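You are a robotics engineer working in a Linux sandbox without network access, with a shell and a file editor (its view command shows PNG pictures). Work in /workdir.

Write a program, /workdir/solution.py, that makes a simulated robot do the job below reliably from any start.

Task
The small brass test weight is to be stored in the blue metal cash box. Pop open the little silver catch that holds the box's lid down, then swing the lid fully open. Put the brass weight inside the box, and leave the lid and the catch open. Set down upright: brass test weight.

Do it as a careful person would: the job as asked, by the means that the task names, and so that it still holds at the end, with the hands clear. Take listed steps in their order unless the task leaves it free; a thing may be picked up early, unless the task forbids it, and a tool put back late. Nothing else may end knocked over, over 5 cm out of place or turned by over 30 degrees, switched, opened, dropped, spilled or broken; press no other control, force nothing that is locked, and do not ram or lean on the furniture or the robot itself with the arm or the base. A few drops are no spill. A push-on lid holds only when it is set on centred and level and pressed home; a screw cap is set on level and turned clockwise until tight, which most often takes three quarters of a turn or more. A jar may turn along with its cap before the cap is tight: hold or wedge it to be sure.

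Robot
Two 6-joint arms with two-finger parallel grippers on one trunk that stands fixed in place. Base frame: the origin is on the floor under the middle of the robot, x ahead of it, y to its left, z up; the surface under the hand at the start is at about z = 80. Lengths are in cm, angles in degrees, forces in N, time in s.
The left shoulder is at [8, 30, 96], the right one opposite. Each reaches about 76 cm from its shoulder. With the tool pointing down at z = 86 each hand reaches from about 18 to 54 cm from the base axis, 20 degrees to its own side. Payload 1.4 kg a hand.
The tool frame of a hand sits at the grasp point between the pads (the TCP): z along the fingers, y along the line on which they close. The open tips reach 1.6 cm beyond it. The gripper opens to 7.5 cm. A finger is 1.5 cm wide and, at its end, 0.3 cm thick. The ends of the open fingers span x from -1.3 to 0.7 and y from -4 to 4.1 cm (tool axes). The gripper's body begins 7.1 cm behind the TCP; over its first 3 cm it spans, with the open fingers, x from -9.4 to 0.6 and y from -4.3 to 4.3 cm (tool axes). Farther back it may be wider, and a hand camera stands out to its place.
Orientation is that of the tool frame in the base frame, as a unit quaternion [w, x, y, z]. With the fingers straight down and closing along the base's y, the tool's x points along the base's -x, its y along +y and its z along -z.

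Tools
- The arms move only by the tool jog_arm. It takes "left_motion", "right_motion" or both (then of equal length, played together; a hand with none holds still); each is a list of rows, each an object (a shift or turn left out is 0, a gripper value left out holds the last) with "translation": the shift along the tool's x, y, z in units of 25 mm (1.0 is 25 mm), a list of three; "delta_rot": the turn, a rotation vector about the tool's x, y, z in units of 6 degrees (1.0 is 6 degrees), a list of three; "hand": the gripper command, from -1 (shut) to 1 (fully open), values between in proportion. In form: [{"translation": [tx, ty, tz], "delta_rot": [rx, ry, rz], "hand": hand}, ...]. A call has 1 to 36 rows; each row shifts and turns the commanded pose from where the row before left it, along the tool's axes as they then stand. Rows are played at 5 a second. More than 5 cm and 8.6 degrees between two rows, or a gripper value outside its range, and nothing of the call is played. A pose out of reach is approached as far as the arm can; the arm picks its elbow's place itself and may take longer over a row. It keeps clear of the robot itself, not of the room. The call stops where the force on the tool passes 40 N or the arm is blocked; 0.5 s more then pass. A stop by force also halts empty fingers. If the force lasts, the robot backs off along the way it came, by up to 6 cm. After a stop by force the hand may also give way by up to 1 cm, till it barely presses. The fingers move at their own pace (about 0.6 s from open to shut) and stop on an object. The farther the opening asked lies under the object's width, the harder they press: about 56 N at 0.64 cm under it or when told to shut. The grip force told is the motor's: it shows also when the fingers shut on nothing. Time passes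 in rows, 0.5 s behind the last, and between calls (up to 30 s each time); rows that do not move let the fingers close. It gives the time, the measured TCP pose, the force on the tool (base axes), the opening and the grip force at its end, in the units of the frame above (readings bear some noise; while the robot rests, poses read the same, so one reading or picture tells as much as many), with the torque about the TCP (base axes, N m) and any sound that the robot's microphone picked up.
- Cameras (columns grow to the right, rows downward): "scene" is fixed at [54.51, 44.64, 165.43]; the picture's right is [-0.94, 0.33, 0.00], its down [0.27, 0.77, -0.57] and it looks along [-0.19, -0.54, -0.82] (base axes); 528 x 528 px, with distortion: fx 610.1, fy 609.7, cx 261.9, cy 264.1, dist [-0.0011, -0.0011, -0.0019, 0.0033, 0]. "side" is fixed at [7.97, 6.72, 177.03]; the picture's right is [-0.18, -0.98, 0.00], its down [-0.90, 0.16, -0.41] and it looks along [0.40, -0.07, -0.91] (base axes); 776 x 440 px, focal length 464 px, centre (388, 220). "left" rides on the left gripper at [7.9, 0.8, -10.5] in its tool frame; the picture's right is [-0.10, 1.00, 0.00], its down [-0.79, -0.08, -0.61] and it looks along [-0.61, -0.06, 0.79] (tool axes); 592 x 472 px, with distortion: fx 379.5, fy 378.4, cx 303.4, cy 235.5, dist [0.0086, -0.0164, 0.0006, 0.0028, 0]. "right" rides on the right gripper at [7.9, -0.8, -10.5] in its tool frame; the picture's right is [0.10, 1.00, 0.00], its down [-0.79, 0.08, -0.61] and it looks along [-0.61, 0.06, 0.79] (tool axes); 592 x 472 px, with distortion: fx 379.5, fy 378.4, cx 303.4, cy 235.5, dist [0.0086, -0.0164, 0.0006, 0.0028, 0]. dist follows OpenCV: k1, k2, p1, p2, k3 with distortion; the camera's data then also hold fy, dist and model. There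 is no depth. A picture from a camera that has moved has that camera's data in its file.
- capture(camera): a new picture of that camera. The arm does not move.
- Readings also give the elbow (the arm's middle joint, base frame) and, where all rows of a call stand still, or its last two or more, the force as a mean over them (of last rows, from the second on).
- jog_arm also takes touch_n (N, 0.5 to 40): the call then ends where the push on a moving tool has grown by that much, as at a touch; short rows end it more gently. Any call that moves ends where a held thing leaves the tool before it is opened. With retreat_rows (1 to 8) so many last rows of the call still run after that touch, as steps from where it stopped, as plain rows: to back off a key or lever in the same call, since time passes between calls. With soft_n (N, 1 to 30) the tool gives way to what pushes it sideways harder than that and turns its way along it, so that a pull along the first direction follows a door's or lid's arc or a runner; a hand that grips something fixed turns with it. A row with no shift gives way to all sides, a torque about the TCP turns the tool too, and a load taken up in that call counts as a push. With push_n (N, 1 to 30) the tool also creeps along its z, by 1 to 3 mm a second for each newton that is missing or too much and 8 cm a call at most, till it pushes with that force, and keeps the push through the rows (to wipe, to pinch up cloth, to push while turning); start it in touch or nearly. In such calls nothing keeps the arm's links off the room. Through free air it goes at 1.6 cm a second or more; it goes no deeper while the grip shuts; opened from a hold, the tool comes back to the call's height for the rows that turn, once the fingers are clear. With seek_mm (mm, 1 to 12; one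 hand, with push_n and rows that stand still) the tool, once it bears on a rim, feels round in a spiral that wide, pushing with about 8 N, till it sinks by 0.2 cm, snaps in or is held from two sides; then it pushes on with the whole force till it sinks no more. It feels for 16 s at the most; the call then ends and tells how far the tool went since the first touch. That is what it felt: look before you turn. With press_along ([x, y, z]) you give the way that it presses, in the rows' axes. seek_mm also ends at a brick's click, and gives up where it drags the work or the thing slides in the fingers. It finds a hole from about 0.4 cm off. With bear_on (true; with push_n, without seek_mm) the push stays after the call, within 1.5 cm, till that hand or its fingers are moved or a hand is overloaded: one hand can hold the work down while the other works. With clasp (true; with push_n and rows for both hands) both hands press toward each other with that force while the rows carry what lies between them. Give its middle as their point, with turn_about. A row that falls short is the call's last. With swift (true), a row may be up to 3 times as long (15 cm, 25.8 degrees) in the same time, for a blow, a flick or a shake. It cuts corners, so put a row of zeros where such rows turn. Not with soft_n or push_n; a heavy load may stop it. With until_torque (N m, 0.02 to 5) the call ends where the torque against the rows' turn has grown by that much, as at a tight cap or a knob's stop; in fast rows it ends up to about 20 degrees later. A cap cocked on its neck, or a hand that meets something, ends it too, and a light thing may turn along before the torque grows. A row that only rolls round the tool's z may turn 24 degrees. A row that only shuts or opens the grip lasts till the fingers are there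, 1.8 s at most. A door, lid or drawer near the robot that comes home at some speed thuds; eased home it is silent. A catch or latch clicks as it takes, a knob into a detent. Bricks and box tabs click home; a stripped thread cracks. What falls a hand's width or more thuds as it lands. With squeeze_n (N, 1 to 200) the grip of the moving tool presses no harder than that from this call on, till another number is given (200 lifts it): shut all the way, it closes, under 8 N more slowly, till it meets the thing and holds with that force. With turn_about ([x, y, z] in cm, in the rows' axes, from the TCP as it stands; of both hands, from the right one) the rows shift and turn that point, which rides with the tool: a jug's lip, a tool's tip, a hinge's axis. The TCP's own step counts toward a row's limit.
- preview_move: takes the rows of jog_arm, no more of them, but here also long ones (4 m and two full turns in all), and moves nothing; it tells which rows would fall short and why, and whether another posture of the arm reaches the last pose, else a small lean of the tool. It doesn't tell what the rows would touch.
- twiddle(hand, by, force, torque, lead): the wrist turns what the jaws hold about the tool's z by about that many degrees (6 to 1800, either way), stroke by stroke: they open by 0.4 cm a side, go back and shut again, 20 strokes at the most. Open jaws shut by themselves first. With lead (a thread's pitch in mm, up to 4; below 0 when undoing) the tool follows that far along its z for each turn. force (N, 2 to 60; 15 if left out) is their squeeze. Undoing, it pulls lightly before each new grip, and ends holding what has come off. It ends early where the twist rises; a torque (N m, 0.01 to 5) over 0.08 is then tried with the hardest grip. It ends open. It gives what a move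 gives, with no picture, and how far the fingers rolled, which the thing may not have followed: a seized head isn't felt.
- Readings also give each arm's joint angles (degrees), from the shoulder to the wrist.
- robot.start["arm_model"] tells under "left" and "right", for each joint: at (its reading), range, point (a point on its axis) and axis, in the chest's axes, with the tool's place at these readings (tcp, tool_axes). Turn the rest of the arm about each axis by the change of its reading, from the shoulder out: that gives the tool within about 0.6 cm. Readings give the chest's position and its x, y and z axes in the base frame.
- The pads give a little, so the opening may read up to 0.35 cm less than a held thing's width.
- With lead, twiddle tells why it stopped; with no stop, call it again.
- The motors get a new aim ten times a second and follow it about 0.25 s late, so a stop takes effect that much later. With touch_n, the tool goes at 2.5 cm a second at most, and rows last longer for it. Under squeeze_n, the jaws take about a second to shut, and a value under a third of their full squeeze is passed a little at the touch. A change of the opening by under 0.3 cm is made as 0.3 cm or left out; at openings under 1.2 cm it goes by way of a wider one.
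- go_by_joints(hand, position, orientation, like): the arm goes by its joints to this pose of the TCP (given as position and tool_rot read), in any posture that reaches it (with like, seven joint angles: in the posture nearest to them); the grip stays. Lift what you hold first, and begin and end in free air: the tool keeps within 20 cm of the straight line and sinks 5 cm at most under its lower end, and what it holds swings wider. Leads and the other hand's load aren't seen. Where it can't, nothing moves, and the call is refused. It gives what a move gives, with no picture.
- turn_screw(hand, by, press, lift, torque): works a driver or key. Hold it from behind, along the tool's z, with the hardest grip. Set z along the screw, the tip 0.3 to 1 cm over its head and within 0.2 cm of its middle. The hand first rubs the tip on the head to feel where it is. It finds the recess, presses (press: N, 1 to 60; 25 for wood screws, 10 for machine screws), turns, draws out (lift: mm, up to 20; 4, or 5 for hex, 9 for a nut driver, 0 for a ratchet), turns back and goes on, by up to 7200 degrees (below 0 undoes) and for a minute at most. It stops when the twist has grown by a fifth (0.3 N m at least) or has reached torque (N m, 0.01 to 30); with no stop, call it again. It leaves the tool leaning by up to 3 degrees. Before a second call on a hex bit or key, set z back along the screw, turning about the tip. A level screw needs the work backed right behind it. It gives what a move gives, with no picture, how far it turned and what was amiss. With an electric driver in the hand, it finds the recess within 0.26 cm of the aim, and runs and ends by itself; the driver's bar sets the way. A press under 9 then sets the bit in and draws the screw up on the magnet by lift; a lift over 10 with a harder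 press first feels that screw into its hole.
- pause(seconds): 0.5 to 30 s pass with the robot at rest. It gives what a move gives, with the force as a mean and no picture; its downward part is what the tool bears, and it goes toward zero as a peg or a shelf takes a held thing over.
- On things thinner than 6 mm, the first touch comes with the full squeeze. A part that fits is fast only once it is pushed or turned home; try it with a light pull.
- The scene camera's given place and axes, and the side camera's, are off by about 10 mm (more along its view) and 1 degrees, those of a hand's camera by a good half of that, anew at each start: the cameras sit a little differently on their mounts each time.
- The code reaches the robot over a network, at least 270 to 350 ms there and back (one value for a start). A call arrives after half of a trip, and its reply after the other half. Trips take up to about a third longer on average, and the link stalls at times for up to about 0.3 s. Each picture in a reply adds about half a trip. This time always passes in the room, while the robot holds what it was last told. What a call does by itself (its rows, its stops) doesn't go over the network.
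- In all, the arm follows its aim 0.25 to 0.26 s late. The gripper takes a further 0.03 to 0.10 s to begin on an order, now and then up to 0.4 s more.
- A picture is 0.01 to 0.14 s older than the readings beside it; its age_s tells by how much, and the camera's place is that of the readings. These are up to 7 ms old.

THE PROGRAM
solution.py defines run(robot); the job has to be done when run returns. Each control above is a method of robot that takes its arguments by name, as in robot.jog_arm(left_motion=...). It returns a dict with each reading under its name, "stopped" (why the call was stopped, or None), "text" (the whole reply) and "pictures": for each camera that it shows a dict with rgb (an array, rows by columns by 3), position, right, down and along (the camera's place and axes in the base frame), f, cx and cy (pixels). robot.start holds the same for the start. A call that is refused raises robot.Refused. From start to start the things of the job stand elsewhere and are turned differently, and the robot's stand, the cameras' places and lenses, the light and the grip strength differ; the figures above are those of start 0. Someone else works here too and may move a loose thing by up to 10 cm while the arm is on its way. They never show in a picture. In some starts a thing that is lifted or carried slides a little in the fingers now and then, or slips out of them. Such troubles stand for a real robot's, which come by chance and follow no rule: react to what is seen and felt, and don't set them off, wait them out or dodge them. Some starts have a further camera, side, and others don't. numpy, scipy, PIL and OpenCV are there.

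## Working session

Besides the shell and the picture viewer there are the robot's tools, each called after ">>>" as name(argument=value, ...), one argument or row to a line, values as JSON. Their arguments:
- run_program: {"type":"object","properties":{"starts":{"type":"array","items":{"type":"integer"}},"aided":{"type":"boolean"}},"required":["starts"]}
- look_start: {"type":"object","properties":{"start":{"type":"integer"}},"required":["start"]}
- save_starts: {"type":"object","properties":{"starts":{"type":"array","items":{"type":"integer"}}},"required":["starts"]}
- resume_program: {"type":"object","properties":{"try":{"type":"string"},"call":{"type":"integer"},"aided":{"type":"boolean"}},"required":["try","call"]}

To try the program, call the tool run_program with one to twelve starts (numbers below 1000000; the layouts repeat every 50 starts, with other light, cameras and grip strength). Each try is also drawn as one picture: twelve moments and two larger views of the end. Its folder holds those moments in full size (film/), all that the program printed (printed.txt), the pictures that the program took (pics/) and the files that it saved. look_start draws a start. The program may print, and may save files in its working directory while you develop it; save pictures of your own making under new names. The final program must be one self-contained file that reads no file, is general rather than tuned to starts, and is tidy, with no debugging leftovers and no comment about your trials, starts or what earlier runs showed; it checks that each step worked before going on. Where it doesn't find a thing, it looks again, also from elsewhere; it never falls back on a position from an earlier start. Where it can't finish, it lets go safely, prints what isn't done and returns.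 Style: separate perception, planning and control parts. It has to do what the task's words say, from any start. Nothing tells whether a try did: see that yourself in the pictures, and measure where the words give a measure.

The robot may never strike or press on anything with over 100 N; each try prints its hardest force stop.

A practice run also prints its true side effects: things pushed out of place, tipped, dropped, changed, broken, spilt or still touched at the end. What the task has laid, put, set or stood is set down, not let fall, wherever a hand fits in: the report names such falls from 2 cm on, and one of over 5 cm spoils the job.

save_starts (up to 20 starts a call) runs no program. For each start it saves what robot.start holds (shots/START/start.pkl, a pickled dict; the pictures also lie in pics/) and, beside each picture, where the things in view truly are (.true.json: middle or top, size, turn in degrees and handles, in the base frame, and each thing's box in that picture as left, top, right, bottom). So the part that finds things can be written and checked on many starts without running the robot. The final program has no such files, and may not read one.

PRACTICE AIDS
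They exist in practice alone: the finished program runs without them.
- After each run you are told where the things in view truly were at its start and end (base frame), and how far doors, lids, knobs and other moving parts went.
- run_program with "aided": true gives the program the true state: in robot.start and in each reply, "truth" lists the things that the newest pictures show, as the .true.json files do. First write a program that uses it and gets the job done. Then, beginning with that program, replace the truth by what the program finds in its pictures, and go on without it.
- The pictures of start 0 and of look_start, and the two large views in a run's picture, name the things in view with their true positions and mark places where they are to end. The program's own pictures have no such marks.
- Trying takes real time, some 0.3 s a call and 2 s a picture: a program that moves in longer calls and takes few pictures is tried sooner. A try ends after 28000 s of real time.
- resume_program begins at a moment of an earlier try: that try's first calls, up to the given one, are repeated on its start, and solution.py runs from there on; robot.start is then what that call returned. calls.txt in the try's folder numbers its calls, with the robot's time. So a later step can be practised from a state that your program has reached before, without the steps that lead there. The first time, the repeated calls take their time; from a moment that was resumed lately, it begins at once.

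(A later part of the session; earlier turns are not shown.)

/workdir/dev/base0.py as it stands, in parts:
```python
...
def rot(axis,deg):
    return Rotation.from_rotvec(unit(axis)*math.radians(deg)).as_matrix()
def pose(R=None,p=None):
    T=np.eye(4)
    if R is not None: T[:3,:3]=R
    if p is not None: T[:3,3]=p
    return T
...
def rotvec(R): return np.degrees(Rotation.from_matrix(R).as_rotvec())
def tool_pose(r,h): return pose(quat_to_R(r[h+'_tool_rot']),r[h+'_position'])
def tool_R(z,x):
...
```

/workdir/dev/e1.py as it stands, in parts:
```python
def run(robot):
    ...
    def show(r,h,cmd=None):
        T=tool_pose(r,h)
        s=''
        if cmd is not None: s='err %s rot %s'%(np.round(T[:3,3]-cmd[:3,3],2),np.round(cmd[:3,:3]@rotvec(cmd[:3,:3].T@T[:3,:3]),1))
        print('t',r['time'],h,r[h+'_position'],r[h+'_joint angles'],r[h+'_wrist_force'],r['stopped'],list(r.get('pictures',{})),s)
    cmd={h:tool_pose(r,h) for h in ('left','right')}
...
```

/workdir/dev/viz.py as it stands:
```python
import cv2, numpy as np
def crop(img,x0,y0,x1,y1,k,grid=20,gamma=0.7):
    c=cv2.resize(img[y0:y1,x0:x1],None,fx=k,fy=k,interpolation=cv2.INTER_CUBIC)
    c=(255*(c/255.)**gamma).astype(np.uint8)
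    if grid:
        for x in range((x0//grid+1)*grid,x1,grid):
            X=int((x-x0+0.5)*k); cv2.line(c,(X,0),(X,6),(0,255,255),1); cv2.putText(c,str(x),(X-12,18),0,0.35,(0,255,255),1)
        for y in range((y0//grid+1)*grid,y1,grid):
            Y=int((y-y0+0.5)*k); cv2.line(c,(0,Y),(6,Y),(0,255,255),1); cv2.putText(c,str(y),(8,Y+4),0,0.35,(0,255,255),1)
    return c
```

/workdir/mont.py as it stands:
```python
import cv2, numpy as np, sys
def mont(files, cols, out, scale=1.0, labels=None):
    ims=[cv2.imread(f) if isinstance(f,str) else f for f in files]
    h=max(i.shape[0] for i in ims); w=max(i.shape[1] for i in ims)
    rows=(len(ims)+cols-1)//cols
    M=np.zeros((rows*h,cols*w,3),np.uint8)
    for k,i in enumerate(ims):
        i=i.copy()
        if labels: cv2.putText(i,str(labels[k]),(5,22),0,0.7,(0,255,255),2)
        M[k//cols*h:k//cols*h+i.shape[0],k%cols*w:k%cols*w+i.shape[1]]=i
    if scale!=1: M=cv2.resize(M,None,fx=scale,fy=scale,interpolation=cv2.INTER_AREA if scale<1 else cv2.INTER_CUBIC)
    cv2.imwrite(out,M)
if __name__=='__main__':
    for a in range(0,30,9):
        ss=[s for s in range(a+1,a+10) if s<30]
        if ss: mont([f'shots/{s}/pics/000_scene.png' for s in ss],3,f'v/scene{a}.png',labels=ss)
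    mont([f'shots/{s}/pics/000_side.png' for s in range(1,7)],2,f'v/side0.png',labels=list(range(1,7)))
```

View /workdir/v/a.png

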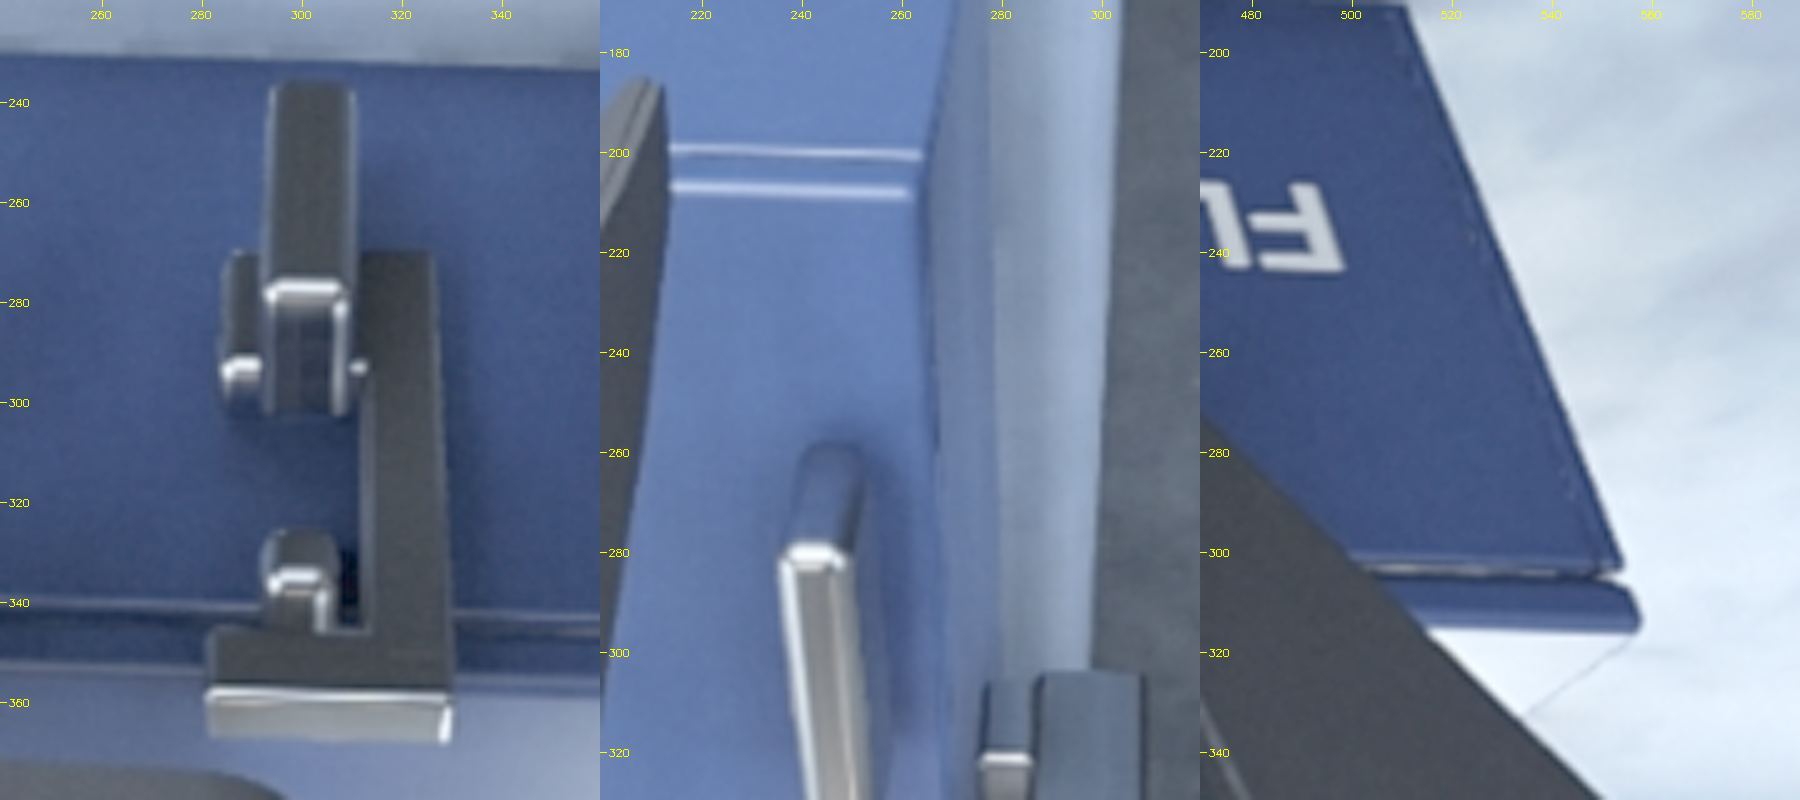

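```bash
cd /workdir; cat > dev/g1.py <<'E'
import sys; sys.path.insert(0,'dev'); sys.path.insert(0,'.')
from base0 import *
from viz import *; from mont import mont
from scipy.optimize import least_squares
from scipy.ndimage import map_coordinates
log=pickle.load(open('runs/004_start0/log.pkl','rb'))
pics=[r['pictures']['right'] for r in log[:7]]
def K(p): return np.array([[p['f'],0,p['cx']],[0,p.get('fy',p['f']),p['cy']],[0,0,1]])
def proj(p,T,X):
    Xc=X@T[:3,:3].T+T[:3,3]
    return cv2.projectPoints(Xc,np.zeros(3),np.zeros(3),K(p),np.array(p.get('dist',np.zeros(5)),float))[0][:,0]
H=8.05
def C(sx,sy,z): return [12*sx,8*sy,z]
picks={0:[(C(1,-1,0),(162,146)),(C(-1,-1,0),(485,154)),(C(1,-1,H),(124,207)),(C(-1,-1,H),(533,214))],
1:[(C(1,-1,0),(708-592,179)),(C(-1,-1,0),(1103-592,191)),(C(1,-1,H),(660-592,303)),(C(-1,-1,H),(1149-592,316))],
2:[(C(1,-1,0),(1278-1184,226)),(C(-1,-1,0),(1698-1184,239)),(C(1,-1,H),(1194-1184,348)),(C(-1,-1,H),(1774-1184,363))],
3:[(C(1,-1,0),(132,642-472)),(C(-1,-1,0),(477,652-472)),(C(1,-1,H),(74,714-472)),(C(-1,-1,H),(528,727-472)),(C(1,1,H),(143,871-472))],
4:[(C(1,-1,0),(835-592,484-472)),(C(1,-1,H),(808-592,512-472)),(C(-1,-1,0),(857-592,805-472)),([6.5+2.25,-7,10.5],(782-592,601-472)),([0,-10.5,6],(876-592,712-472))],
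5:[(C(1,-1,0),(1460-1184,611-472)),(C(1,1,0),(1213-1184,603-472)),(C(1,-1,H),(1445-1184,679-472)),([6.5+2.25,-7,10.5],(1427-1184,751-472)),([0,-10.5,6],(1492-1184,806-472))]}
B=pose(rot([0,0,1],-89),[44.6,-3.2,80])
def edges(H,cam):
    E=[]
    c=np.array([0,0,H/2]);h=np.array([12,8,H/2])
    for a in range(3):
        b,d=(a+1)%3,(a+2)%3
        for sb in(-1,1):
            for sd in(-1,1):
                vb=(cam[b]-c[b])*sb>h[b]; vd=(cam[d]-c[d])*sd>h[d]
                if vb or vd:
                    P=c.copy();P[b]+=sb*h[b];P[d]+=sd*h[d];Q=P.copy();P[a]-=h[a];Q[a]+=h[a];E.append((P,Q,vb and vd))
    return E
def refine(p,T,H):
    img=cv2.GaussianBlur(np.log(p['rgb'].astype(np.float32)+20),(0,0),0.8)
    for it,R in enumerate([5,4,3,2,2]):
        cam=np.linalg.inv(T)[:3,3]; X=[];U=[];N=[]
        for P,Q,cr in edges(H,cam):
            t=np.linspace(.04,.96,40)[:,None]; x=P+(Q-P)*t; u=proj(p,T,x); d=proj(p,T,x+(Q-P)*1e-3)-u; d/=np.linalg.norm(d,axis=1)[:,None]; n=np.stack([-d[:,1],d[:,0]],1)
            s=np.arange(-R-1,R+1.01,.25); pts=u[:,None]+s[None,:,None]*n[:,None]
            v=np.stack([map_coordinates(img[...,c],[pts[...,1],pts[...,0]],order=1) for c in range(3)],-1)
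            g=np.linalg.norm(v[:,8:]-v[:,:-8],axis=-1); k=g.argmax(1)
            rgb=np.exp(v[:,[0,-1]])-20; blue=(rgb[...,2]/(rgb[...,0]+1)).min(1)
            ok=(g.max(1)>.12)&(u[:,0]>5)&(u[:,0]<586)&(u[:,1]>5)&(u[:,1]<466)&(k>0)&(k<g.shape[1]-1)&(rgb[...,2].min(1)>45)
            X+=list(x[ok]);U+=list((u+n*s[4:-4][k][:,None])[ok]);N+=list(n[ok])
        X,U,N=map(np.array,(X,U,N))
        f=lambda x:((proj(p,T@pose(Rotation.from_rotvec(x[:3]).as_matrix(),x[3:]),X)-U)*N).sum(1)
        o=least_squares(f,np.zeros(6),loss='cauchy',f_scale=.7); T=T@pose(Rotation.from_rotvec(o.x[:3]).as_matrix(),o.x[3:])
    return T,np.median(abs(o.fun)),len(X)
Ts={}
for i,pk in picks.items():
    p=pics[i]; Tc=pose(np.stack([p['right'],p['down'],p['along']],1),p['position']); T0=np.linalg.inv(Tc)@B
    X=np.array([a for a,b in pk],float);U=np.array([b for a,b in pk],float)
    f=lambda x:np.r_[(proj(p,T0@pose(Rotation.from_rotvec(x[:3]).as_matrix(),x[3:]),X)-U).ravel(),x[:3]*10,x[3:]*.3]
    o=least_squares(f,np.zeros(6)); T=T0@pose(Rotation.from_rotvec(o.x[:3]).as_matrix(),o.x[3:])
    res=[(h,)+refine(p,T,h)[1:] for h in (7.9,8.0,8.1,8.2)]
    T,e,n=refine(p,T,H); Ts[i]=T
    Ttrue=B@np.linalg.inv(T); tool=tool_pose(log[i],'right'); tt=Ttrue@np.linalg.inv(Tc)@tool
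    if __name__=='__main__': print(i,[(h,round(e,2)) for h,e,n in res],'cam err',np.round(Ttrue[:3,3]-Tc[:3,3],2),np.round(rotvec(Ttrue[:3,:3]@Tc[:3,:3].T),1),'tcp err',np.round(tt[:3,3]-tool[:3,3],2))
pickle.dump(Ts,open('dev/Ts.pkl','wb'))
E
python3 dev/g1.py
cat > dev/g2.py <<'E'
exec(open('dev/g1.py').read().split("picks=")[0])
Ts=pickle.load(open('dev/Ts.pkl','rb'))
parts=eval(sys.argv[1])
out=[]
for i,c,w in [(2,[0,-9,6],70),(1,[0,-9,6],70),(4,[0,-9,6],47),(5,[0,-9,6],47),(3,[6.5,-7,9],70),(5,[6.5,-7,9],70)]:
    p=pics[i];T=Ts[i];u=proj(p,T,np.array([c],float))[0].astype(int);k=420/(2*w)
    im=crop(p['rgb'][...,::-1].copy(),u[0]-w,u[1]-w,u[0]+w,u[1]+w,k,grid=0,gamma=.55)
    for lo,hi in parts:
        V=np.array([[(lo,hi)[a][0],(lo,hi)[b][1],(lo,hi)[d][2]] for a in(0,1) for b in(0,1) for d in(0,1)],float)
        q=((proj(p,T,V)-(u-w)+.5)*k).astype(int)
        for a in range(8):
            for m in(1,2,4):
                if not a&m: cv2.line(im,tuple(map(int,q[a])),tuple(map(int,q[a|m])),(0,255,255),1)
    out.append(im)
mont(out,3,'v/a.png')
E
python3 dev/g2.py "[([-.3,-10.5,3.7],[.3,-8.8,5.9]),([-1.1,-8.8,4.2],[-.5,-8.3,8.0]),([-1.1,-8.8,7.5],[.5,-8.3,8.0]),([4.25,-7.3,8.05],[8.75,-6.7,10.5]),([-.25,-9,6.7],[.25,-8,7.2])]"
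```

```text
Traceback (most recent call last):
  File "/workdir/dev/g1.py", line 56, in <module>
    Ttrue=B@np.linalg.inv(T); tool=tool_pose(log[i],'right'); tt=Ttrue@np.linalg.inv(Tc)@tool
                                   ~~~~~~~~~^^^^^^^^^^^^^^^^
  File "/workdir/dev/base0.py", line 19, in tool_pose
    def tool_pose(r,h): return pose(quat_to_R(r[h+'_tool_rot']),r[h+'_position'])
                                              ~^^^^^^^^^^^^^^^
KeyError: 'right_tool_rot'
Traceback (most recent call last):
  File "/workdir/dev/g2.py", line 2, in <module>
    Ts=pickle.load(open('dev/Ts.pkl','rb'))
                   ~~~~^^^^^^^^^^^^^^^^^^^
FileNotFoundError: [Errno 2] No such file or directory: 'dev/Ts.pkl'
```

View /workdir/v/a.png

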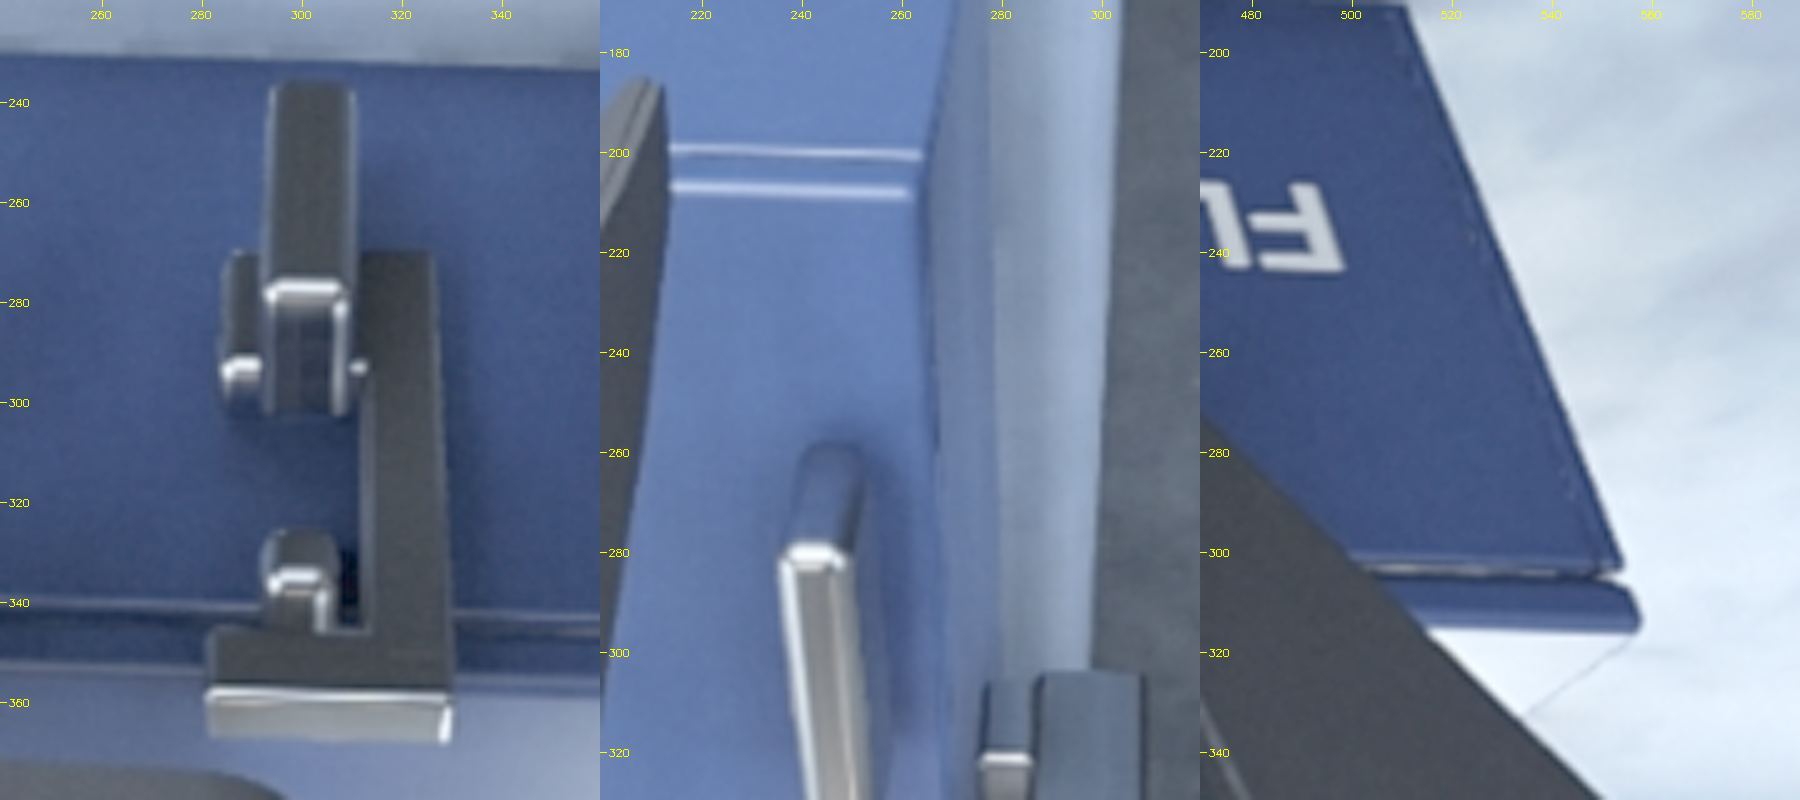

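```bash
cd /workdir; python3 - <<'E'
s=open('dev/g1.py').read()
s=s.replace("tool=tool_pose(log[i],'right')","tool=Tc@np.linalg.inv(MOUNT)")
s=s.replace("Ts={}","st=pickle.load(open('shots/0/start.pkl','rb')); p=st['pictures']['right']; MOUNT=np.linalg.inv(tool_pose(st,'right'))@pose(np.stack([p['right'],p['down'],p['along']],1),p['position']); print(MOUNT.round(3), log[0].keys())\nTs={}")
open('dev/g1.py','w').write(s)
E
python3 dev/g1.py && python3 dev/g2.py "[([-.3,-10.5,3.7],[.3,-8.8,5.9]),([-1.1,-8.8,4.2],[-.5,-8.3,8.0]),([-1.1,-8.8,7.5],[.5,-8.3,8.0]),([4.25,-7.3,8.05],[8.75,-6.7,10.5]),([-.25,-9,6.7],[.25,-8,7.2])]"
```

```text
[[ 9.7000e-02 -7.8700e-01 -6.1000e-01  7.8900e+00]
 [ 9.9500e-01  7.8000e-02  5.8000e-02 -7.9700e-01]
 [ 2.0000e-03 -6.1200e-01  7.9000e-01 -1.0501e+01]
 [ 0.0000e+00  0.0000e+00  0.0000e+00  1.0000e+00]] dict_keys(['stopped', 'text', 'taken', 'truth', 'pictures'])
0 [(7.9, np.float64(0.26)), (8.0, np.float64(0.25)), (8.1, np.float64(0.24)), (8.2, np.float64(0.25))] cam err [-0.77  0.63  0.62] [-0.2 -0.8 -3.2] tcp err [-0.59  0.14  0.73]
1 [(7.9, np.float64(0.2)), (8.0, np.float64(0.24)), (8.1, np.float64(0.25)), (8.2, np.float64(0.23))] cam err [-0.86  0.77  0.53] [ 0.5 -0.4 -3.5] tcp err [-0.77  0.2   0.61]
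2 [(7.9, np.float64(0.16)), (8.0, np.float64(0.29)), (8.1, np.float64(0.11)), (8.2, np.float64(0.25))] cam err [-0.89  0.87  0.47] [-0.5 -1.2 -3.3] tcp err [-0.66  0.31  0.63]
3 [(7.9, np.float64(0.27)), (8.0, np.float64(0.25)), (8.1, np.float64(0.24)), (8.2, np.float64(0.24))] cam err [-0.8   0.61  0.51] [-0.  -1.  -3.1] tcp err [-0.6   0.18  0.64]
4 [(7.9, np.float64(0.39)), (8.0, np.float64(0.31)), (8.1, np.float64(0.41)), (8.2, np.float64(0.26))] cam err [-0.53  0.47 -0.54] [-2.3 -1.  -3.7] tcp err [ 0.14  0.08 -0.85]
5 [(7.9, np.float64(0.42)), (8.0, np.float64(0.28)), (8.1, np.float64(0.33)), (8.2, np.float64(0.25))] cam err [-1.07  0.2   1.16] [-1.6 -1.8 -3.1] tcp err [-0.32 -0.07  0.93]
```

View /workdir/v/a.png

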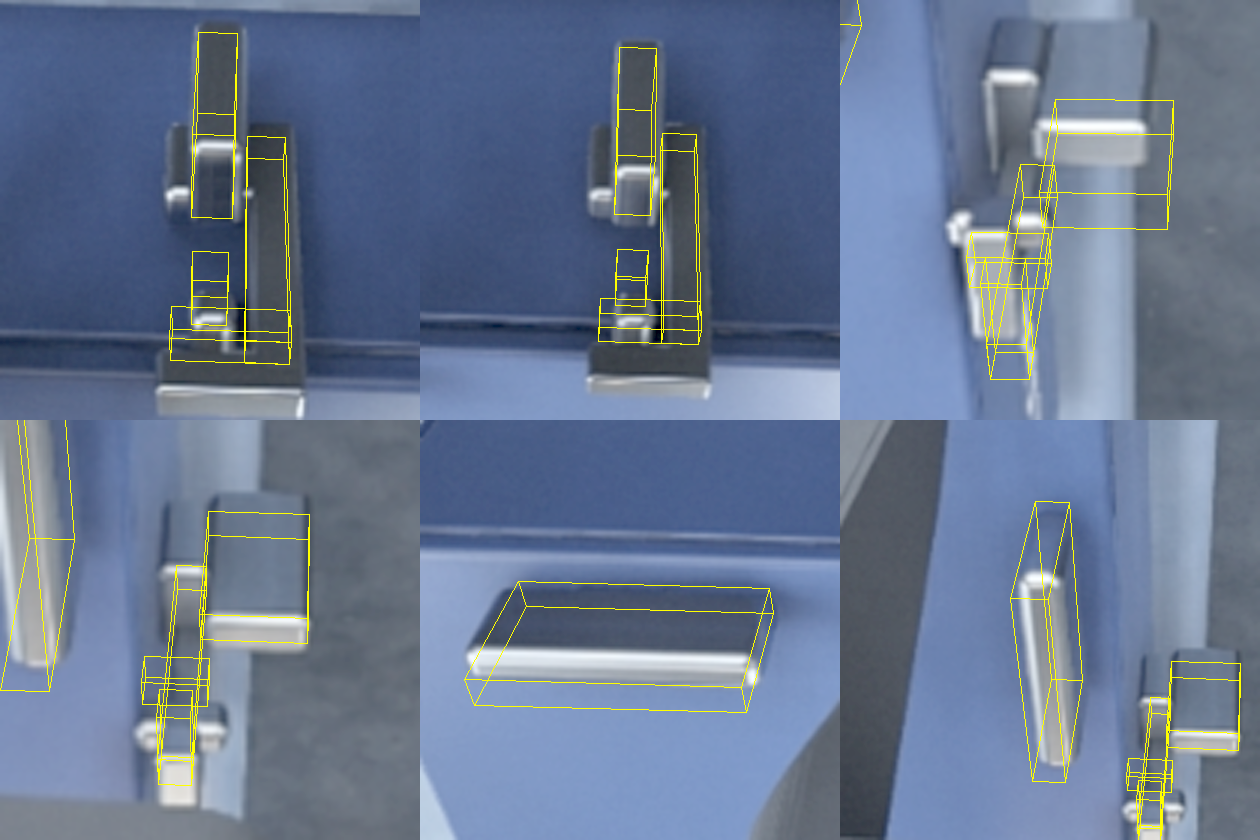

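```bash
cd /workdir; cat > dev/g3.py <<'E'
exec(open('dev/g1.py').read().split("picks=")[0])
Ts=pickle.load(open('dev/Ts.pkl','rb'))
def bp(i,uv,ax,val):
    p=pics[i];Ti=np.linalg.inv(Ts[i]); n=cv2.undistortPoints(np.array([[uv]],float),K(p),np.array(p['dist']))[0,0]
    d=Ti[:3,:3]@np.r_[n,1]; o=Ti[:3,3]; return np.round(o+d*(val-o[ax])/d[ax],2)
for name,uv,y in [('bar top +',(281,358),-8.75),('bar top -',(330,359),-8.75),('bar back',(281,366.5),-8.25),('bar bottom',(281,344.5),-8.75),('arm inner',(314,345.5),-8.75),('arm bottom',(326.5,270),-8.75),('hub bottom',(284.5,269.5),-8.75),('hub top',(283.5,292.5),-8.75),('wing bot+',(293.3,236),-10.55),('wing bot-',(310.5,236),-10.55),('wing top',(301,277),-10.55),('wing back top',(301,302),-8.8),('pin bot',(299,325),-9.1),('pin top',(299,334),-9.1),('pin +',(291.5,330),-9.1),('pin -',(307,330),-9.1)]:
    print(name,bp(2,uv,1,y))
E
python3 dev/g3.py
python3 - <<'E'
import json,glob,numpy as np
A=[]
for s in range(38):
    T={}
    for f in glob.glob(f'/workdir/shots/{s}/pics/*.true.json'):
        for t in json.load(open(f))['things']: T[t['name']]=t
    b=T['float box'];c=T['float box catch'];l=T['float box lid']
    y=np.array(l['pivot'][:2])-np.array(c['pivot'][:2]);y/=np.linalg.norm(y);R=np.array([[y[1],y[0],0],[-y[0],y[1],0],[0,0,1]])
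    o=np.array(b['centre']);o[2]=80
    A.append([(np.array(p)-o)@R for p in (c['centre'],c['handles'][0],c['pivot'],l['centre'],l['handles'][0],l['pivot'])])
print(np.mean(A,0).round(2)); print(np.std(A,0).round(2))
E
```

```text
bar top + [ 0.62 -8.75  8.73]
bar top - [-1.25 -8.75  8.7 ]
bar back [ 0.62 -8.25  8.78]
bar bottom [ 0.66 -8.75  8.12]
arm inner [-0.64 -8.75  8.12]
arm bottom [-1.25 -8.75  3.84]
hub bottom [ 0.77 -8.75  3.89]
hub top [ 0.72 -8.75  5.38]
wing bot+ [  0.37 -10.55   3.53]
wing bot- [ -0.42 -10.55   3.49]
wing top [ -0.05 -10.55   6.14]
wing back top [-0.08 -8.8   5.95]
pin bot [-0.03 -9.1   7.42]
pin top [-0.04 -9.1   7.86]
pin + [ 0.26 -9.1   7.68]
pin - [-0.35 -9.1   7.65]
[[-0.27 -9.    5.5 ]
 [-0.   -9.79  4.8 ]
 [-0.   -8.5   4.8 ]
 [ 0.2  -0.24  7.9 ]
 [ 6.5  -7.    9.3 ]
 [-0.    8.    7.8 ]]
[[0.03 0.03 0.  ]
 [0.04 0.03 0.  ]
 [0.02 0.03 0.  ]
 [0.03 0.02 0.  ]
 [0.04 0.04 0.  ]
 [0.02 0.03 0.  ]]
```

```bash
cd /workdir; python3 - <<'E'
from mont import mont
import cv2
ims=[];lab=[]
for s in range(1,13):
    for c in ('left','right'):
        ims.append(cv2.imread(f'shots/{s}/pics/000_{c}.png')); lab.append(f'{s}{c[0]}')
mont(ims,6,'v/a.png',0.4,lab)
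E
python3 - <<'E'
import pickle
for s in range(0,8):
    d=pickle.load(open(f'/workdir/shots/{s}/start.pkl','rb'))
    print([(p['rgb'].shape[:2],p['f'],p['cx'],p['cy']) for p in (d['pictures']['left'],d['pictures']['right'])], d['chest position'], d['left_width'])
E
```

```text
[((472, 592), 379.5, 303.4, 235.5), ((472, 592), 379.5, 303.4, 235.5)] [-0.0, -0.02, 96.01] 7.49
[((472, 592), 379.5, 303.4, 235.5), ((472, 592), 379.5, 303.4, 235.5)] [0.0, 0.01, 96.0] 7.5
[((472, 592), 379.5, 303.4, 235.5), ((472, 592), 379.5, 303.4, 235.5)] [0.01, -0.0, 96.0] 7.49
[((472, 592), 379.5, 303.4, 235.5), ((472, 592), 379.5, 303.4, 235.5)] [0.01, 0.0, 96.0] 7.5
[((472, 592), 379.5, 303.4, 235.5), ((472, 592), 379.5, 303.4, 235.5)] [-0.01, 0.01, 96.0] 7.5
[((472, 592), 379.5, 303.4, 235.5), ((472, 592), 379.5, 303.4, 235.5)] [0.0, 0.02, 96.0] 7.5
[((472, 592), 379.5, 303.4, 235.5), ((472, 592), 379.5, 303.4, 235.5)] [0.01, 0.01, 96.01] 7.5
[((472, 592), 379.5, 303.4, 235.5), ((472, 592), 379.5, 303.4, 235.5)] [0.01, -0.01, 95.98] 7.51
```

View /workdir/v/a.png

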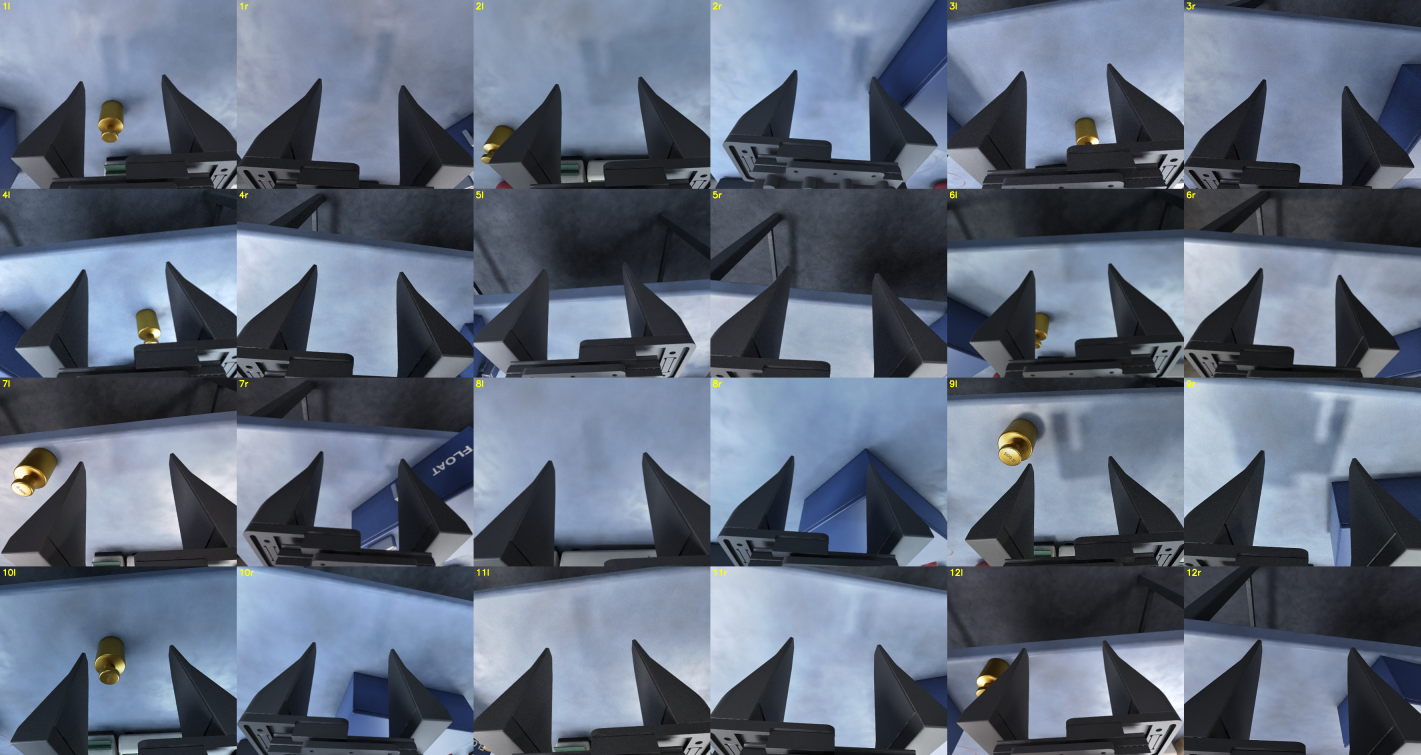

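```bash
cd /workdir; python3 - <<'E'
import sys; sys.path.insert(0,'dev')
from viz import *; from mont import mont
P='runs/004_start0/pics/'
a=crop(cv2.imread(P+'000_right.png'),380,180,590,450,3,gamma=0.5)
b=crop(cv2.imread(P+'024_scene.png'),180,250,390,520,3,gamma=0.6)
mont([a,b],2,'v/a.png')
E
```

```text
(no output)
```

View /workdir/v/a.png

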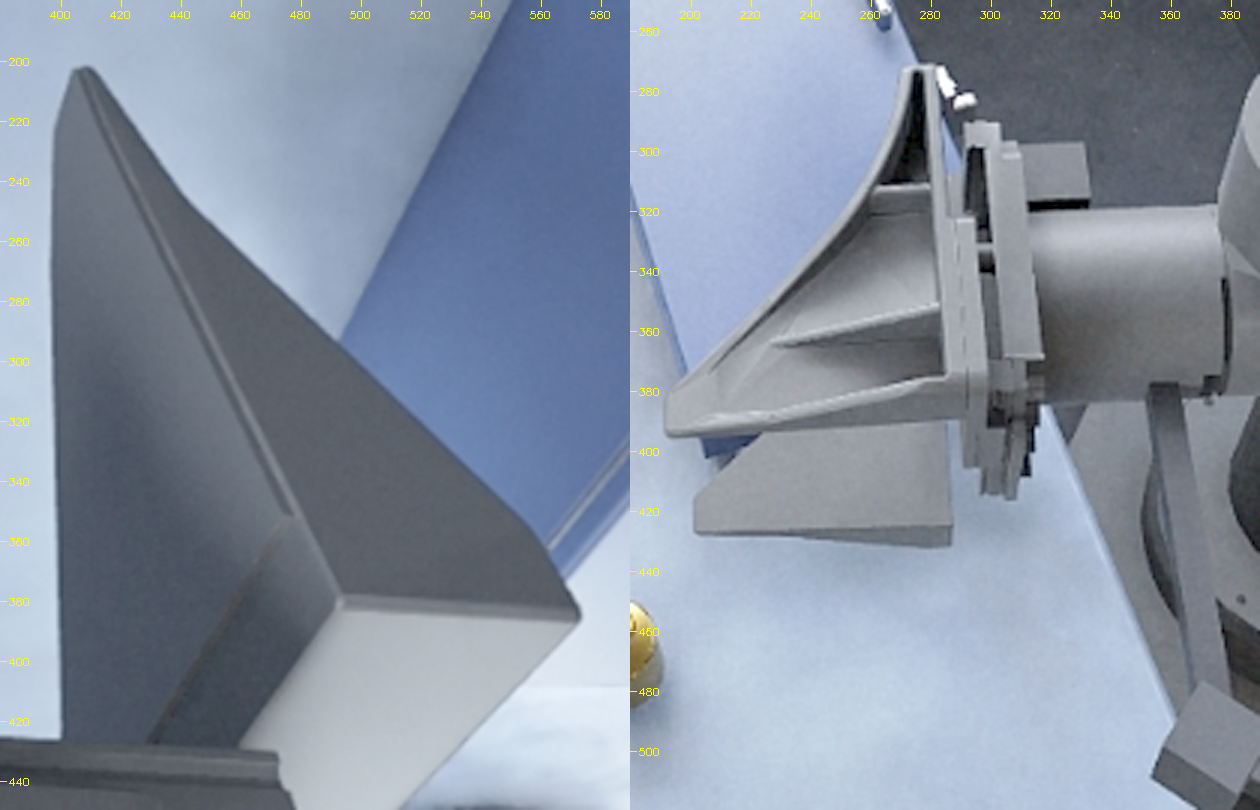

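```bash
cd /workdir; cat > dev/f1.py <<'E'
import sys; sys.path.insert(0,'dev'); sys.path.insert(0,'.')
from base0 import *
from scipy.optimize import least_squares
from scipy.ndimage import map_coordinates
from mont import mont
data=[]
for s in range(38):
    st=pickle.load(open(f'shots/{s}/start.pkl','rb'))
    for h in('right','left'):
        p=st['pictures'][h]; M=np.linalg.inv(tool_pose(st,h))@pose(np.stack([p['right'],p['down'],p['along']],1),p['position'])
        g=cv2.GaussianBlur(p['rgb'][...,2].astype(np.float32)**.7,(0,0),.7)
        data.append(dict(p=p,M=M,g=g,w=st[h+'_width'],s=s,h=h))
p=data[0]['p'];K=np.array([[p['f'],0,p['cx']],[0,p['fy'],p['cy']],[0,0,1]]);D=np.array(p['dist'])
def proj(M,X):
    c=(X-M[:3,3])@M[:3,:3]; x=c[...,0]/c[...,2];y=c[...,1]/c[...,2];r=x*x+y*y;k=1+D[0]*r+D[1]*r*r
    return np.stack([K[0,0]*(x*k+2*D[2]*x*y+D[3]*(r+2*x*x))+K[0,2],K[1,1]*(y*k+D[2]*(r+2*y*y)+2*D[3]*x*y)+K[1,2]],-1)
def mv(M,x): return pose(M[:3,:3]@Rotation.from_rotvec(x[3:]).as_matrix(),M[:3,3]+x[:3])
M=data[0]['M']
o=least_squares(lambda x:np.r_[(proj(mv(M,x),np.array([[.7,3.9,1.6],[.7,-3.9,1.6]]))-[[407.5,202],[209,185.5]]).ravel(),x[3:]*100],np.zeros(6));print(o.x)
M0=mv(M,o.x)
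def bp(uv,ax,val):
    d=M0[:3,:3]@np.r_[cv2.undistortPoints(np.array([[uv]],float),K,D)[0,0],1];return M0[:3,3]+d*(val-M0[ax,3])/d[ax]
V=np.array([bp(u,0,.65) for u in[(573,385),(555,351),(442,245),(410,202)]]+[bp(u,1,y) for u,y in[((404,203),3.75),((398,223),3.75),((397,270),3.8),((401,425),3.95)]]);V[:,1]-=3.75
print(V.round(2))
seg=[0,1,2,4,5,6];cnt=[4,16,8,4,6,14]
I=np.concatenate([[s]*c for s,c in zip(seg,cnt)]);Tt=np.concatenate([(np.arange(c)+.5)/c for c in cnt])
def pts(V,w,e=0):
    X=V[I]+(V[I+1]-V[I])*(Tt+e)[:,None]+[0,w/2,0]; return np.r_[X,X*[1,-1,1]]
SG=np.r_[np.ones(len(I)),-np.ones(len(I))]
def normals(M,V,w):
    u=proj(M,pts(V,w));d=proj(M,pts(V,w,.01))-u;d/=np.linalg.norm(d,axis=1)[:,None];return u,np.stack([-d[:,1],d[:,0]],1)*SG[:,None]
def samp(g,u): return map_coordinates(g,[u[...,1],u[...,0]],order=1,mode='nearest')
def search(d,x,R):
    u,n=normals(mv(d['M'],x),V,d['w']);s=np.arange(-R-1,R+1.01,.25);v=samp(d['g'],u[:,None]+s[None,:,None]*n[:,None]);g=v[:,8:]-v[:,:-8];k=g.argmax(1)
    ok=(g.max(1)>3)&(k>0)&(k<g.shape[1]-1)&(u[:,0]>3)&(u[:,0]<588)&(u[:,1]<380)
    return u+n*s[4:-4][k][:,None],n,ok
G=np.stack(np.meshgrid(*[np.arange(-1.5,1.51,.15)]*3),-1).reshape(-1,3)
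for d in data:
    u,n=normals(d['M'],V,d['w']);U=proj(d['M'],pts(V,d['w'])[None]-G[:,None])
    sc=np.clip(samp(d['g'],U+4*n)-samp(d['g'],U-4*n),-5,8).sum(1);d['x']=np.r_[G[sc.argmax()],0,0,0]
for it,R in enumerate([8,5,4,3,3,2,2,2]):
    for d in data:
        U,n,ok=d['m']=search(d,d['x'],R)
        o=least_squares(lambda x:np.r_[((proj(mv(d['M'],x),pts(V,d['w']))-U)*n).sum(1)[ok],x[3:]*100*.5,x[:3]*.5],d['x'],loss='soft_l1',f_scale=.5);d['x']=o.x;d['e']=np.median(abs(o.fun))
    mean=np.mean([d['x'] for d in data],0)
    for d in data:d['x']=d['x']-mean
    Ms=[mv(d['M'],d['x']) for d in data];V0=V-mean[:3]*[1,0,1]
    o=least_squares(lambda v:np.concatenate([((proj(M,pts(v.reshape(-1,3),d['w']))-d['m'][0])*d['m'][1]).sum(1)[d['m'][2]] for d,M in zip(data,Ms)]+[(v-V0.ravel())*3]),V0.ravel(),loss='soft_l1',f_scale=.5);V=o.x.reshape(-1,3)
    print(it,np.median(abs(o.fun)).round(3),mean.round(3))
print(repr(V.round(2)));X=np.array([d['x'] for d in data]);print(X.std(0),abs(X).max(0),[round(d['e'],2) for d in data if d['e']>.3],X[0])
E
python3 dev/f1.py
```

```text
[ 5.51239211e-01 -1.66064339e-01 -6.32086890e-01 -2.68520645e-05
 -6.35392268e-05  5.50152152e-04]
[[ 0.65  2.53 -6.09]
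 [ 0.65  2.6  -5.12]
 [ 0.65  0.81 -0.96]
 [ 0.65  0.29  1.7 ]
 [ 0.68  0.    1.53]
 [-0.28  0.    1.51]
 [-1.68  0.05  0.19]
 [-5.27  0.2  -4.33]]
0 1.64 [ 0.307  0.041  0.124 -0.016  0.002 -0.001]
1 1.67 [ 0.04   0.05  -0.    -0.     0.001 -0.001]
2 1.607 [ 0.     0.049 -0.013  0.001  0.001 -0.001]
3 1.421 [ 0.005  0.059 -0.029  0.     0.001 -0.   ]
4 1.313 [ 0.006  0.057 -0.08   0.003  0.001 -0.   ]
5 0.598 [-0.022  0.176 -0.046  0.002 -0.007  0.002]
6 0.533 [-0.009  0.114 -0.068  0.003 -0.004  0.001]
7 0.711 [ 0.005  0.085 -0.137  0.005 -0.002  0.   ]
array([[ 5.800e-01,  2.350e+00, -1.120e+00],
       [-2.130e+00,  4.720e+00, -3.340e+00],
       [-1.570e+00,  2.070e+00,  1.580e+00],
       [ 1.700e-01, -1.100e+00,  1.139e+01],
       [-4.240e+00,  1.000e-02,  1.610e+00],
       [-3.630e+00,  8.500e-01,  2.560e+00],
       [-4.640e+00,  1.090e+00,  2.860e+00],
       [-1.060e+01,  1.990e+00,  2.000e-01]])
[0.65001742 0.41320166 0.78847712 0.00675441 0.01728135 0.01394419] [1.73615875 1.46591793 1.80093406 0.01910279 0.03687384 0.02821819] [np.float64(0.34), np.float64(0.31)] [ 0.49738119  0.11533523 -0.90736835  0.00310043 -0.02584736  0.01720259]
```

```bash
cd /workdir; python3 - <<'E'
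s=open('dev/f1.py').read()
a=s.index("    mean=np.mean"); b=s.index("print(repr")
s=s[:a]+'''    V0=V.copy();N=len(data)
    def res(d,v,x): return np.r_[((proj(mv(d['M'],x),pts(v.reshape(-1,3),d['w']))-d['m'][0])*d['m'][1]).sum(1)*d['m'][2],x[3:]*100*1.0,x[:3]*1.0]
    for _ in range(3):
        A=np.zeros((24+6*N,)*2);b=np.zeros(24+6*N);al=[]
        for k,d in enumerate(data):
            z=np.r_[V.ravel(),d['x']];r=res(d,z[:24],z[24:]);J=np.stack([(res(d,*np.split(z+1e-5*e,[24]))-r)/1e-5 for e in np.eye(30)],1)
            w=1/(1+(r/.7)**2);w[-6:]=1;ix=np.r_[:24,24+6*k:30+6*k];A[np.ix_(ix,ix)]+=J.T@(J*w[:,None]);b[ix]-=J.T@(r*w);al.append(abs(r[:-6][d['m'][2]]))
        A[:24,:24]+=np.eye(24)*30
        dz=np.linalg.solve(A,b);V=V+dz[:24].reshape(-1,3)
        for k,d in enumerate(data):d['x']=d['x']+dz[24+6*k:30+6*k]
    print(it,np.median(np.concatenate(al)).round(3),np.mean([d['x'] for d in data[::2]],0).round(3),np.mean([d['x'] for d in data[1::2]],0).round(3))
'''+s[b:]
open('dev/f1.py','w').write(s)
E
python3 dev/f1.py
```

```text
[ 5.51239211e-01 -1.66064339e-01 -6.32086890e-01 -2.68520645e-05
 -6.35392268e-05  5.50152152e-04]
[[ 0.65  2.53 -6.09]
 [ 0.65  2.6  -5.12]
 [ 0.65  0.81 -0.96]
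 [ 0.65  0.29  1.7 ]
 [ 0.68  0.    1.53]
 [-0.28  0.    1.51]
 [-1.68  0.05  0.19]
 [-5.27  0.2  -4.33]]
0 0.15 [ 0.058 -0.008  0.03  -0.     0.003 -0.002] [-0.13   0.102  0.062  0.     0.     0.001]
1 0.155 [ 0.056 -0.004  0.022 -0.     0.003 -0.003] [-0.134  0.101  0.055  0.     0.     0.001]
2 0.179 [ 0.062 -0.     0.022 -0.     0.003 -0.002] [-0.128  0.103  0.054  0.    -0.     0.001]
3 0.143 [ 0.062  0.005  0.021 -0.     0.003 -0.002] [-0.128  0.098  0.052  0.     0.     0.001]
4 0.111 [ 0.063  0.011  0.023 -0.     0.003 -0.001] [-0.127  0.097  0.053  0.    -0.     0.   ]
5 0.089 [ 0.063  0.018  0.022 -0.     0.002 -0.001] [-0.127  0.091  0.051  0.    -0.     0.   ]
6 0.092 [ 0.062  0.021  0.021 -0.     0.002 -0.001] [-0.129  0.089  0.051  0.    -0.     0.   ]
7 0.116 [ 0.061  0.024  0.022 -0.     0.003 -0.001] [-0.128  0.086  0.051  0.    -0.     0.   ]
array([[ 1.75,  1.51, -6.87],
       [ 0.84,  2.09, -5.13],
       [ 0.8 ,  0.6 , -1.47],
       [ 0.8 ,  0.01,  1.78],
       [ 0.92, -0.12,  1.15],
       [-0.25, -0.12,  1.15],
       [-1.5 , -0.11, -0.17],
       [-5.38,  0.15, -4.46]])
[0.47951496 0.33531418 0.62768543 0.00514445 0.00534147 0.00547415] [1.23113004 1.03215566 1.48470573 0.01458425 0.01503696 0.01675249] [] [ 3.19339548e-01 -7.33297617e-02 -6.36341907e-01  3.18883232e-03
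 -3.19633305e-03  5.69681263e-04]
```

```bash
cd /workdir; python3 - <<'E'
s=open('dev/f1.py').read()
s=s.replace("        dz=np.linalg.solve(A,b)","""        for j,t in [(12,.68),(13,0),(14,1.55),(16,0),(17,1.55),(0,.65),(3,.68),(9,.7),(11,1.55)]:
            A[j,j]+=1e5;b[j]+=1e5*(t-V.ravel()[j])
        dz=np.linalg.solve(A,b)""")
s+='''
log=pickle.load(open('runs/004_start0/log.pkl','rb'))
d=dict(data[0]);d['g']=cv2.GaussianBlur(log[3]['pictures']['right']['rgb'][...,2].astype(np.float32)**.7,(0,0),.7)
im=cv2.resize((255*(log[3]['pictures']['right']['rgb'][150:400,190:440,::-1]/255)**.5).astype(np.uint8),None,fx=3,fy=3,interpolation=cv2.INTER_CUBIC)
for u in proj(mv(d['M'],d['x']),pts(V,0)): cv2.circle(im,(int((u[0]-190+.5)*3),int((u[1]-150+.5)*3)),1,(0,255,255),-1)
cv2.imwrite('v/a.png',im)
print(np.mean([d['M'] for d in data[::2]],0).round(4),np.mean([d['M'] for d in data[1::2]],0).round(4))
'''
open('dev/f1.py','w').write(s)
E
python3 dev/f1.py | tail -22
```

```text
2 0.083 [ 0.178 -0.006  0.036 -0.     0.003 -0.001] [-0.017  0.113  0.063  0.001 -0.    -0.   ]
3 0.061 [ 0.176 -0.007  0.035 -0.     0.003 -0.001] [-0.019  0.111  0.063  0.001 -0.    -0.   ]
4 0.051 [ 0.179 -0.007  0.035 -0.     0.003 -0.001] [-0.014  0.111  0.063  0.001 -0.    -0.   ]
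5 0.051 [ 0.194  0.003  0.035 -0.     0.002 -0.001] [ 0.     0.105  0.064  0.001  0.    -0.   ]
6 0.055 [ 0.195  0.001  0.034 -0.     0.002 -0.001] [ 0.003  0.104  0.064  0.     0.    -0.001]
7 0.041 [ 0.195  0.003  0.034 -0.     0.002 -0.001] [ 0.002  0.105  0.064  0.     0.    -0.   ]
array([[ 0.65,  2.38, -6.68],
       [ 0.68,  2.34, -4.94],
       [ 0.67,  0.75, -1.11],
       [ 0.7 ,  0.26,  1.55],
       [ 0.68,  0.  ,  1.55],
       [-0.4 , -0.  ,  1.55],
       [-1.7 ,  0.02,  0.21],
       [-5.76,  0.31, -4.19]])
[0.50320191 0.35809517 0.64715378 0.00492702 0.00501678 0.00560059] [1.41824538 1.08834672 1.53556825 0.01209793 0.01270494 0.01709139] [] [ 0.47128907 -0.08576116 -0.63994028  0.00244123 -0.00428326  0.00163156]
[[ 9.74000e-02 -7.87200e-01 -6.09000e-01  7.88000e+00]
 [ 9.95200e-01  7.70000e-02  5.97000e-02 -8.23000e-01]
 [-1.00000e-04 -6.11900e-01  7.91000e-01 -1.05121e+01]
 [ 0.00000e+00  0.00000e+00  0.00000e+00  1.00000e+00]] [[-9.74000e-02 -7.87100e-01 -6.09000e-01  7.98510e+00]
 [ 9.95200e-01 -7.71000e-02 -5.95000e-02  6.88800e-01]
 [-1.00000e-04 -6.11900e-01  7.90900e-01 -1.05481e+01]
 [ 0.00000e+00  0.00000e+00  0.00000e+00  1.00000e+00]]
```

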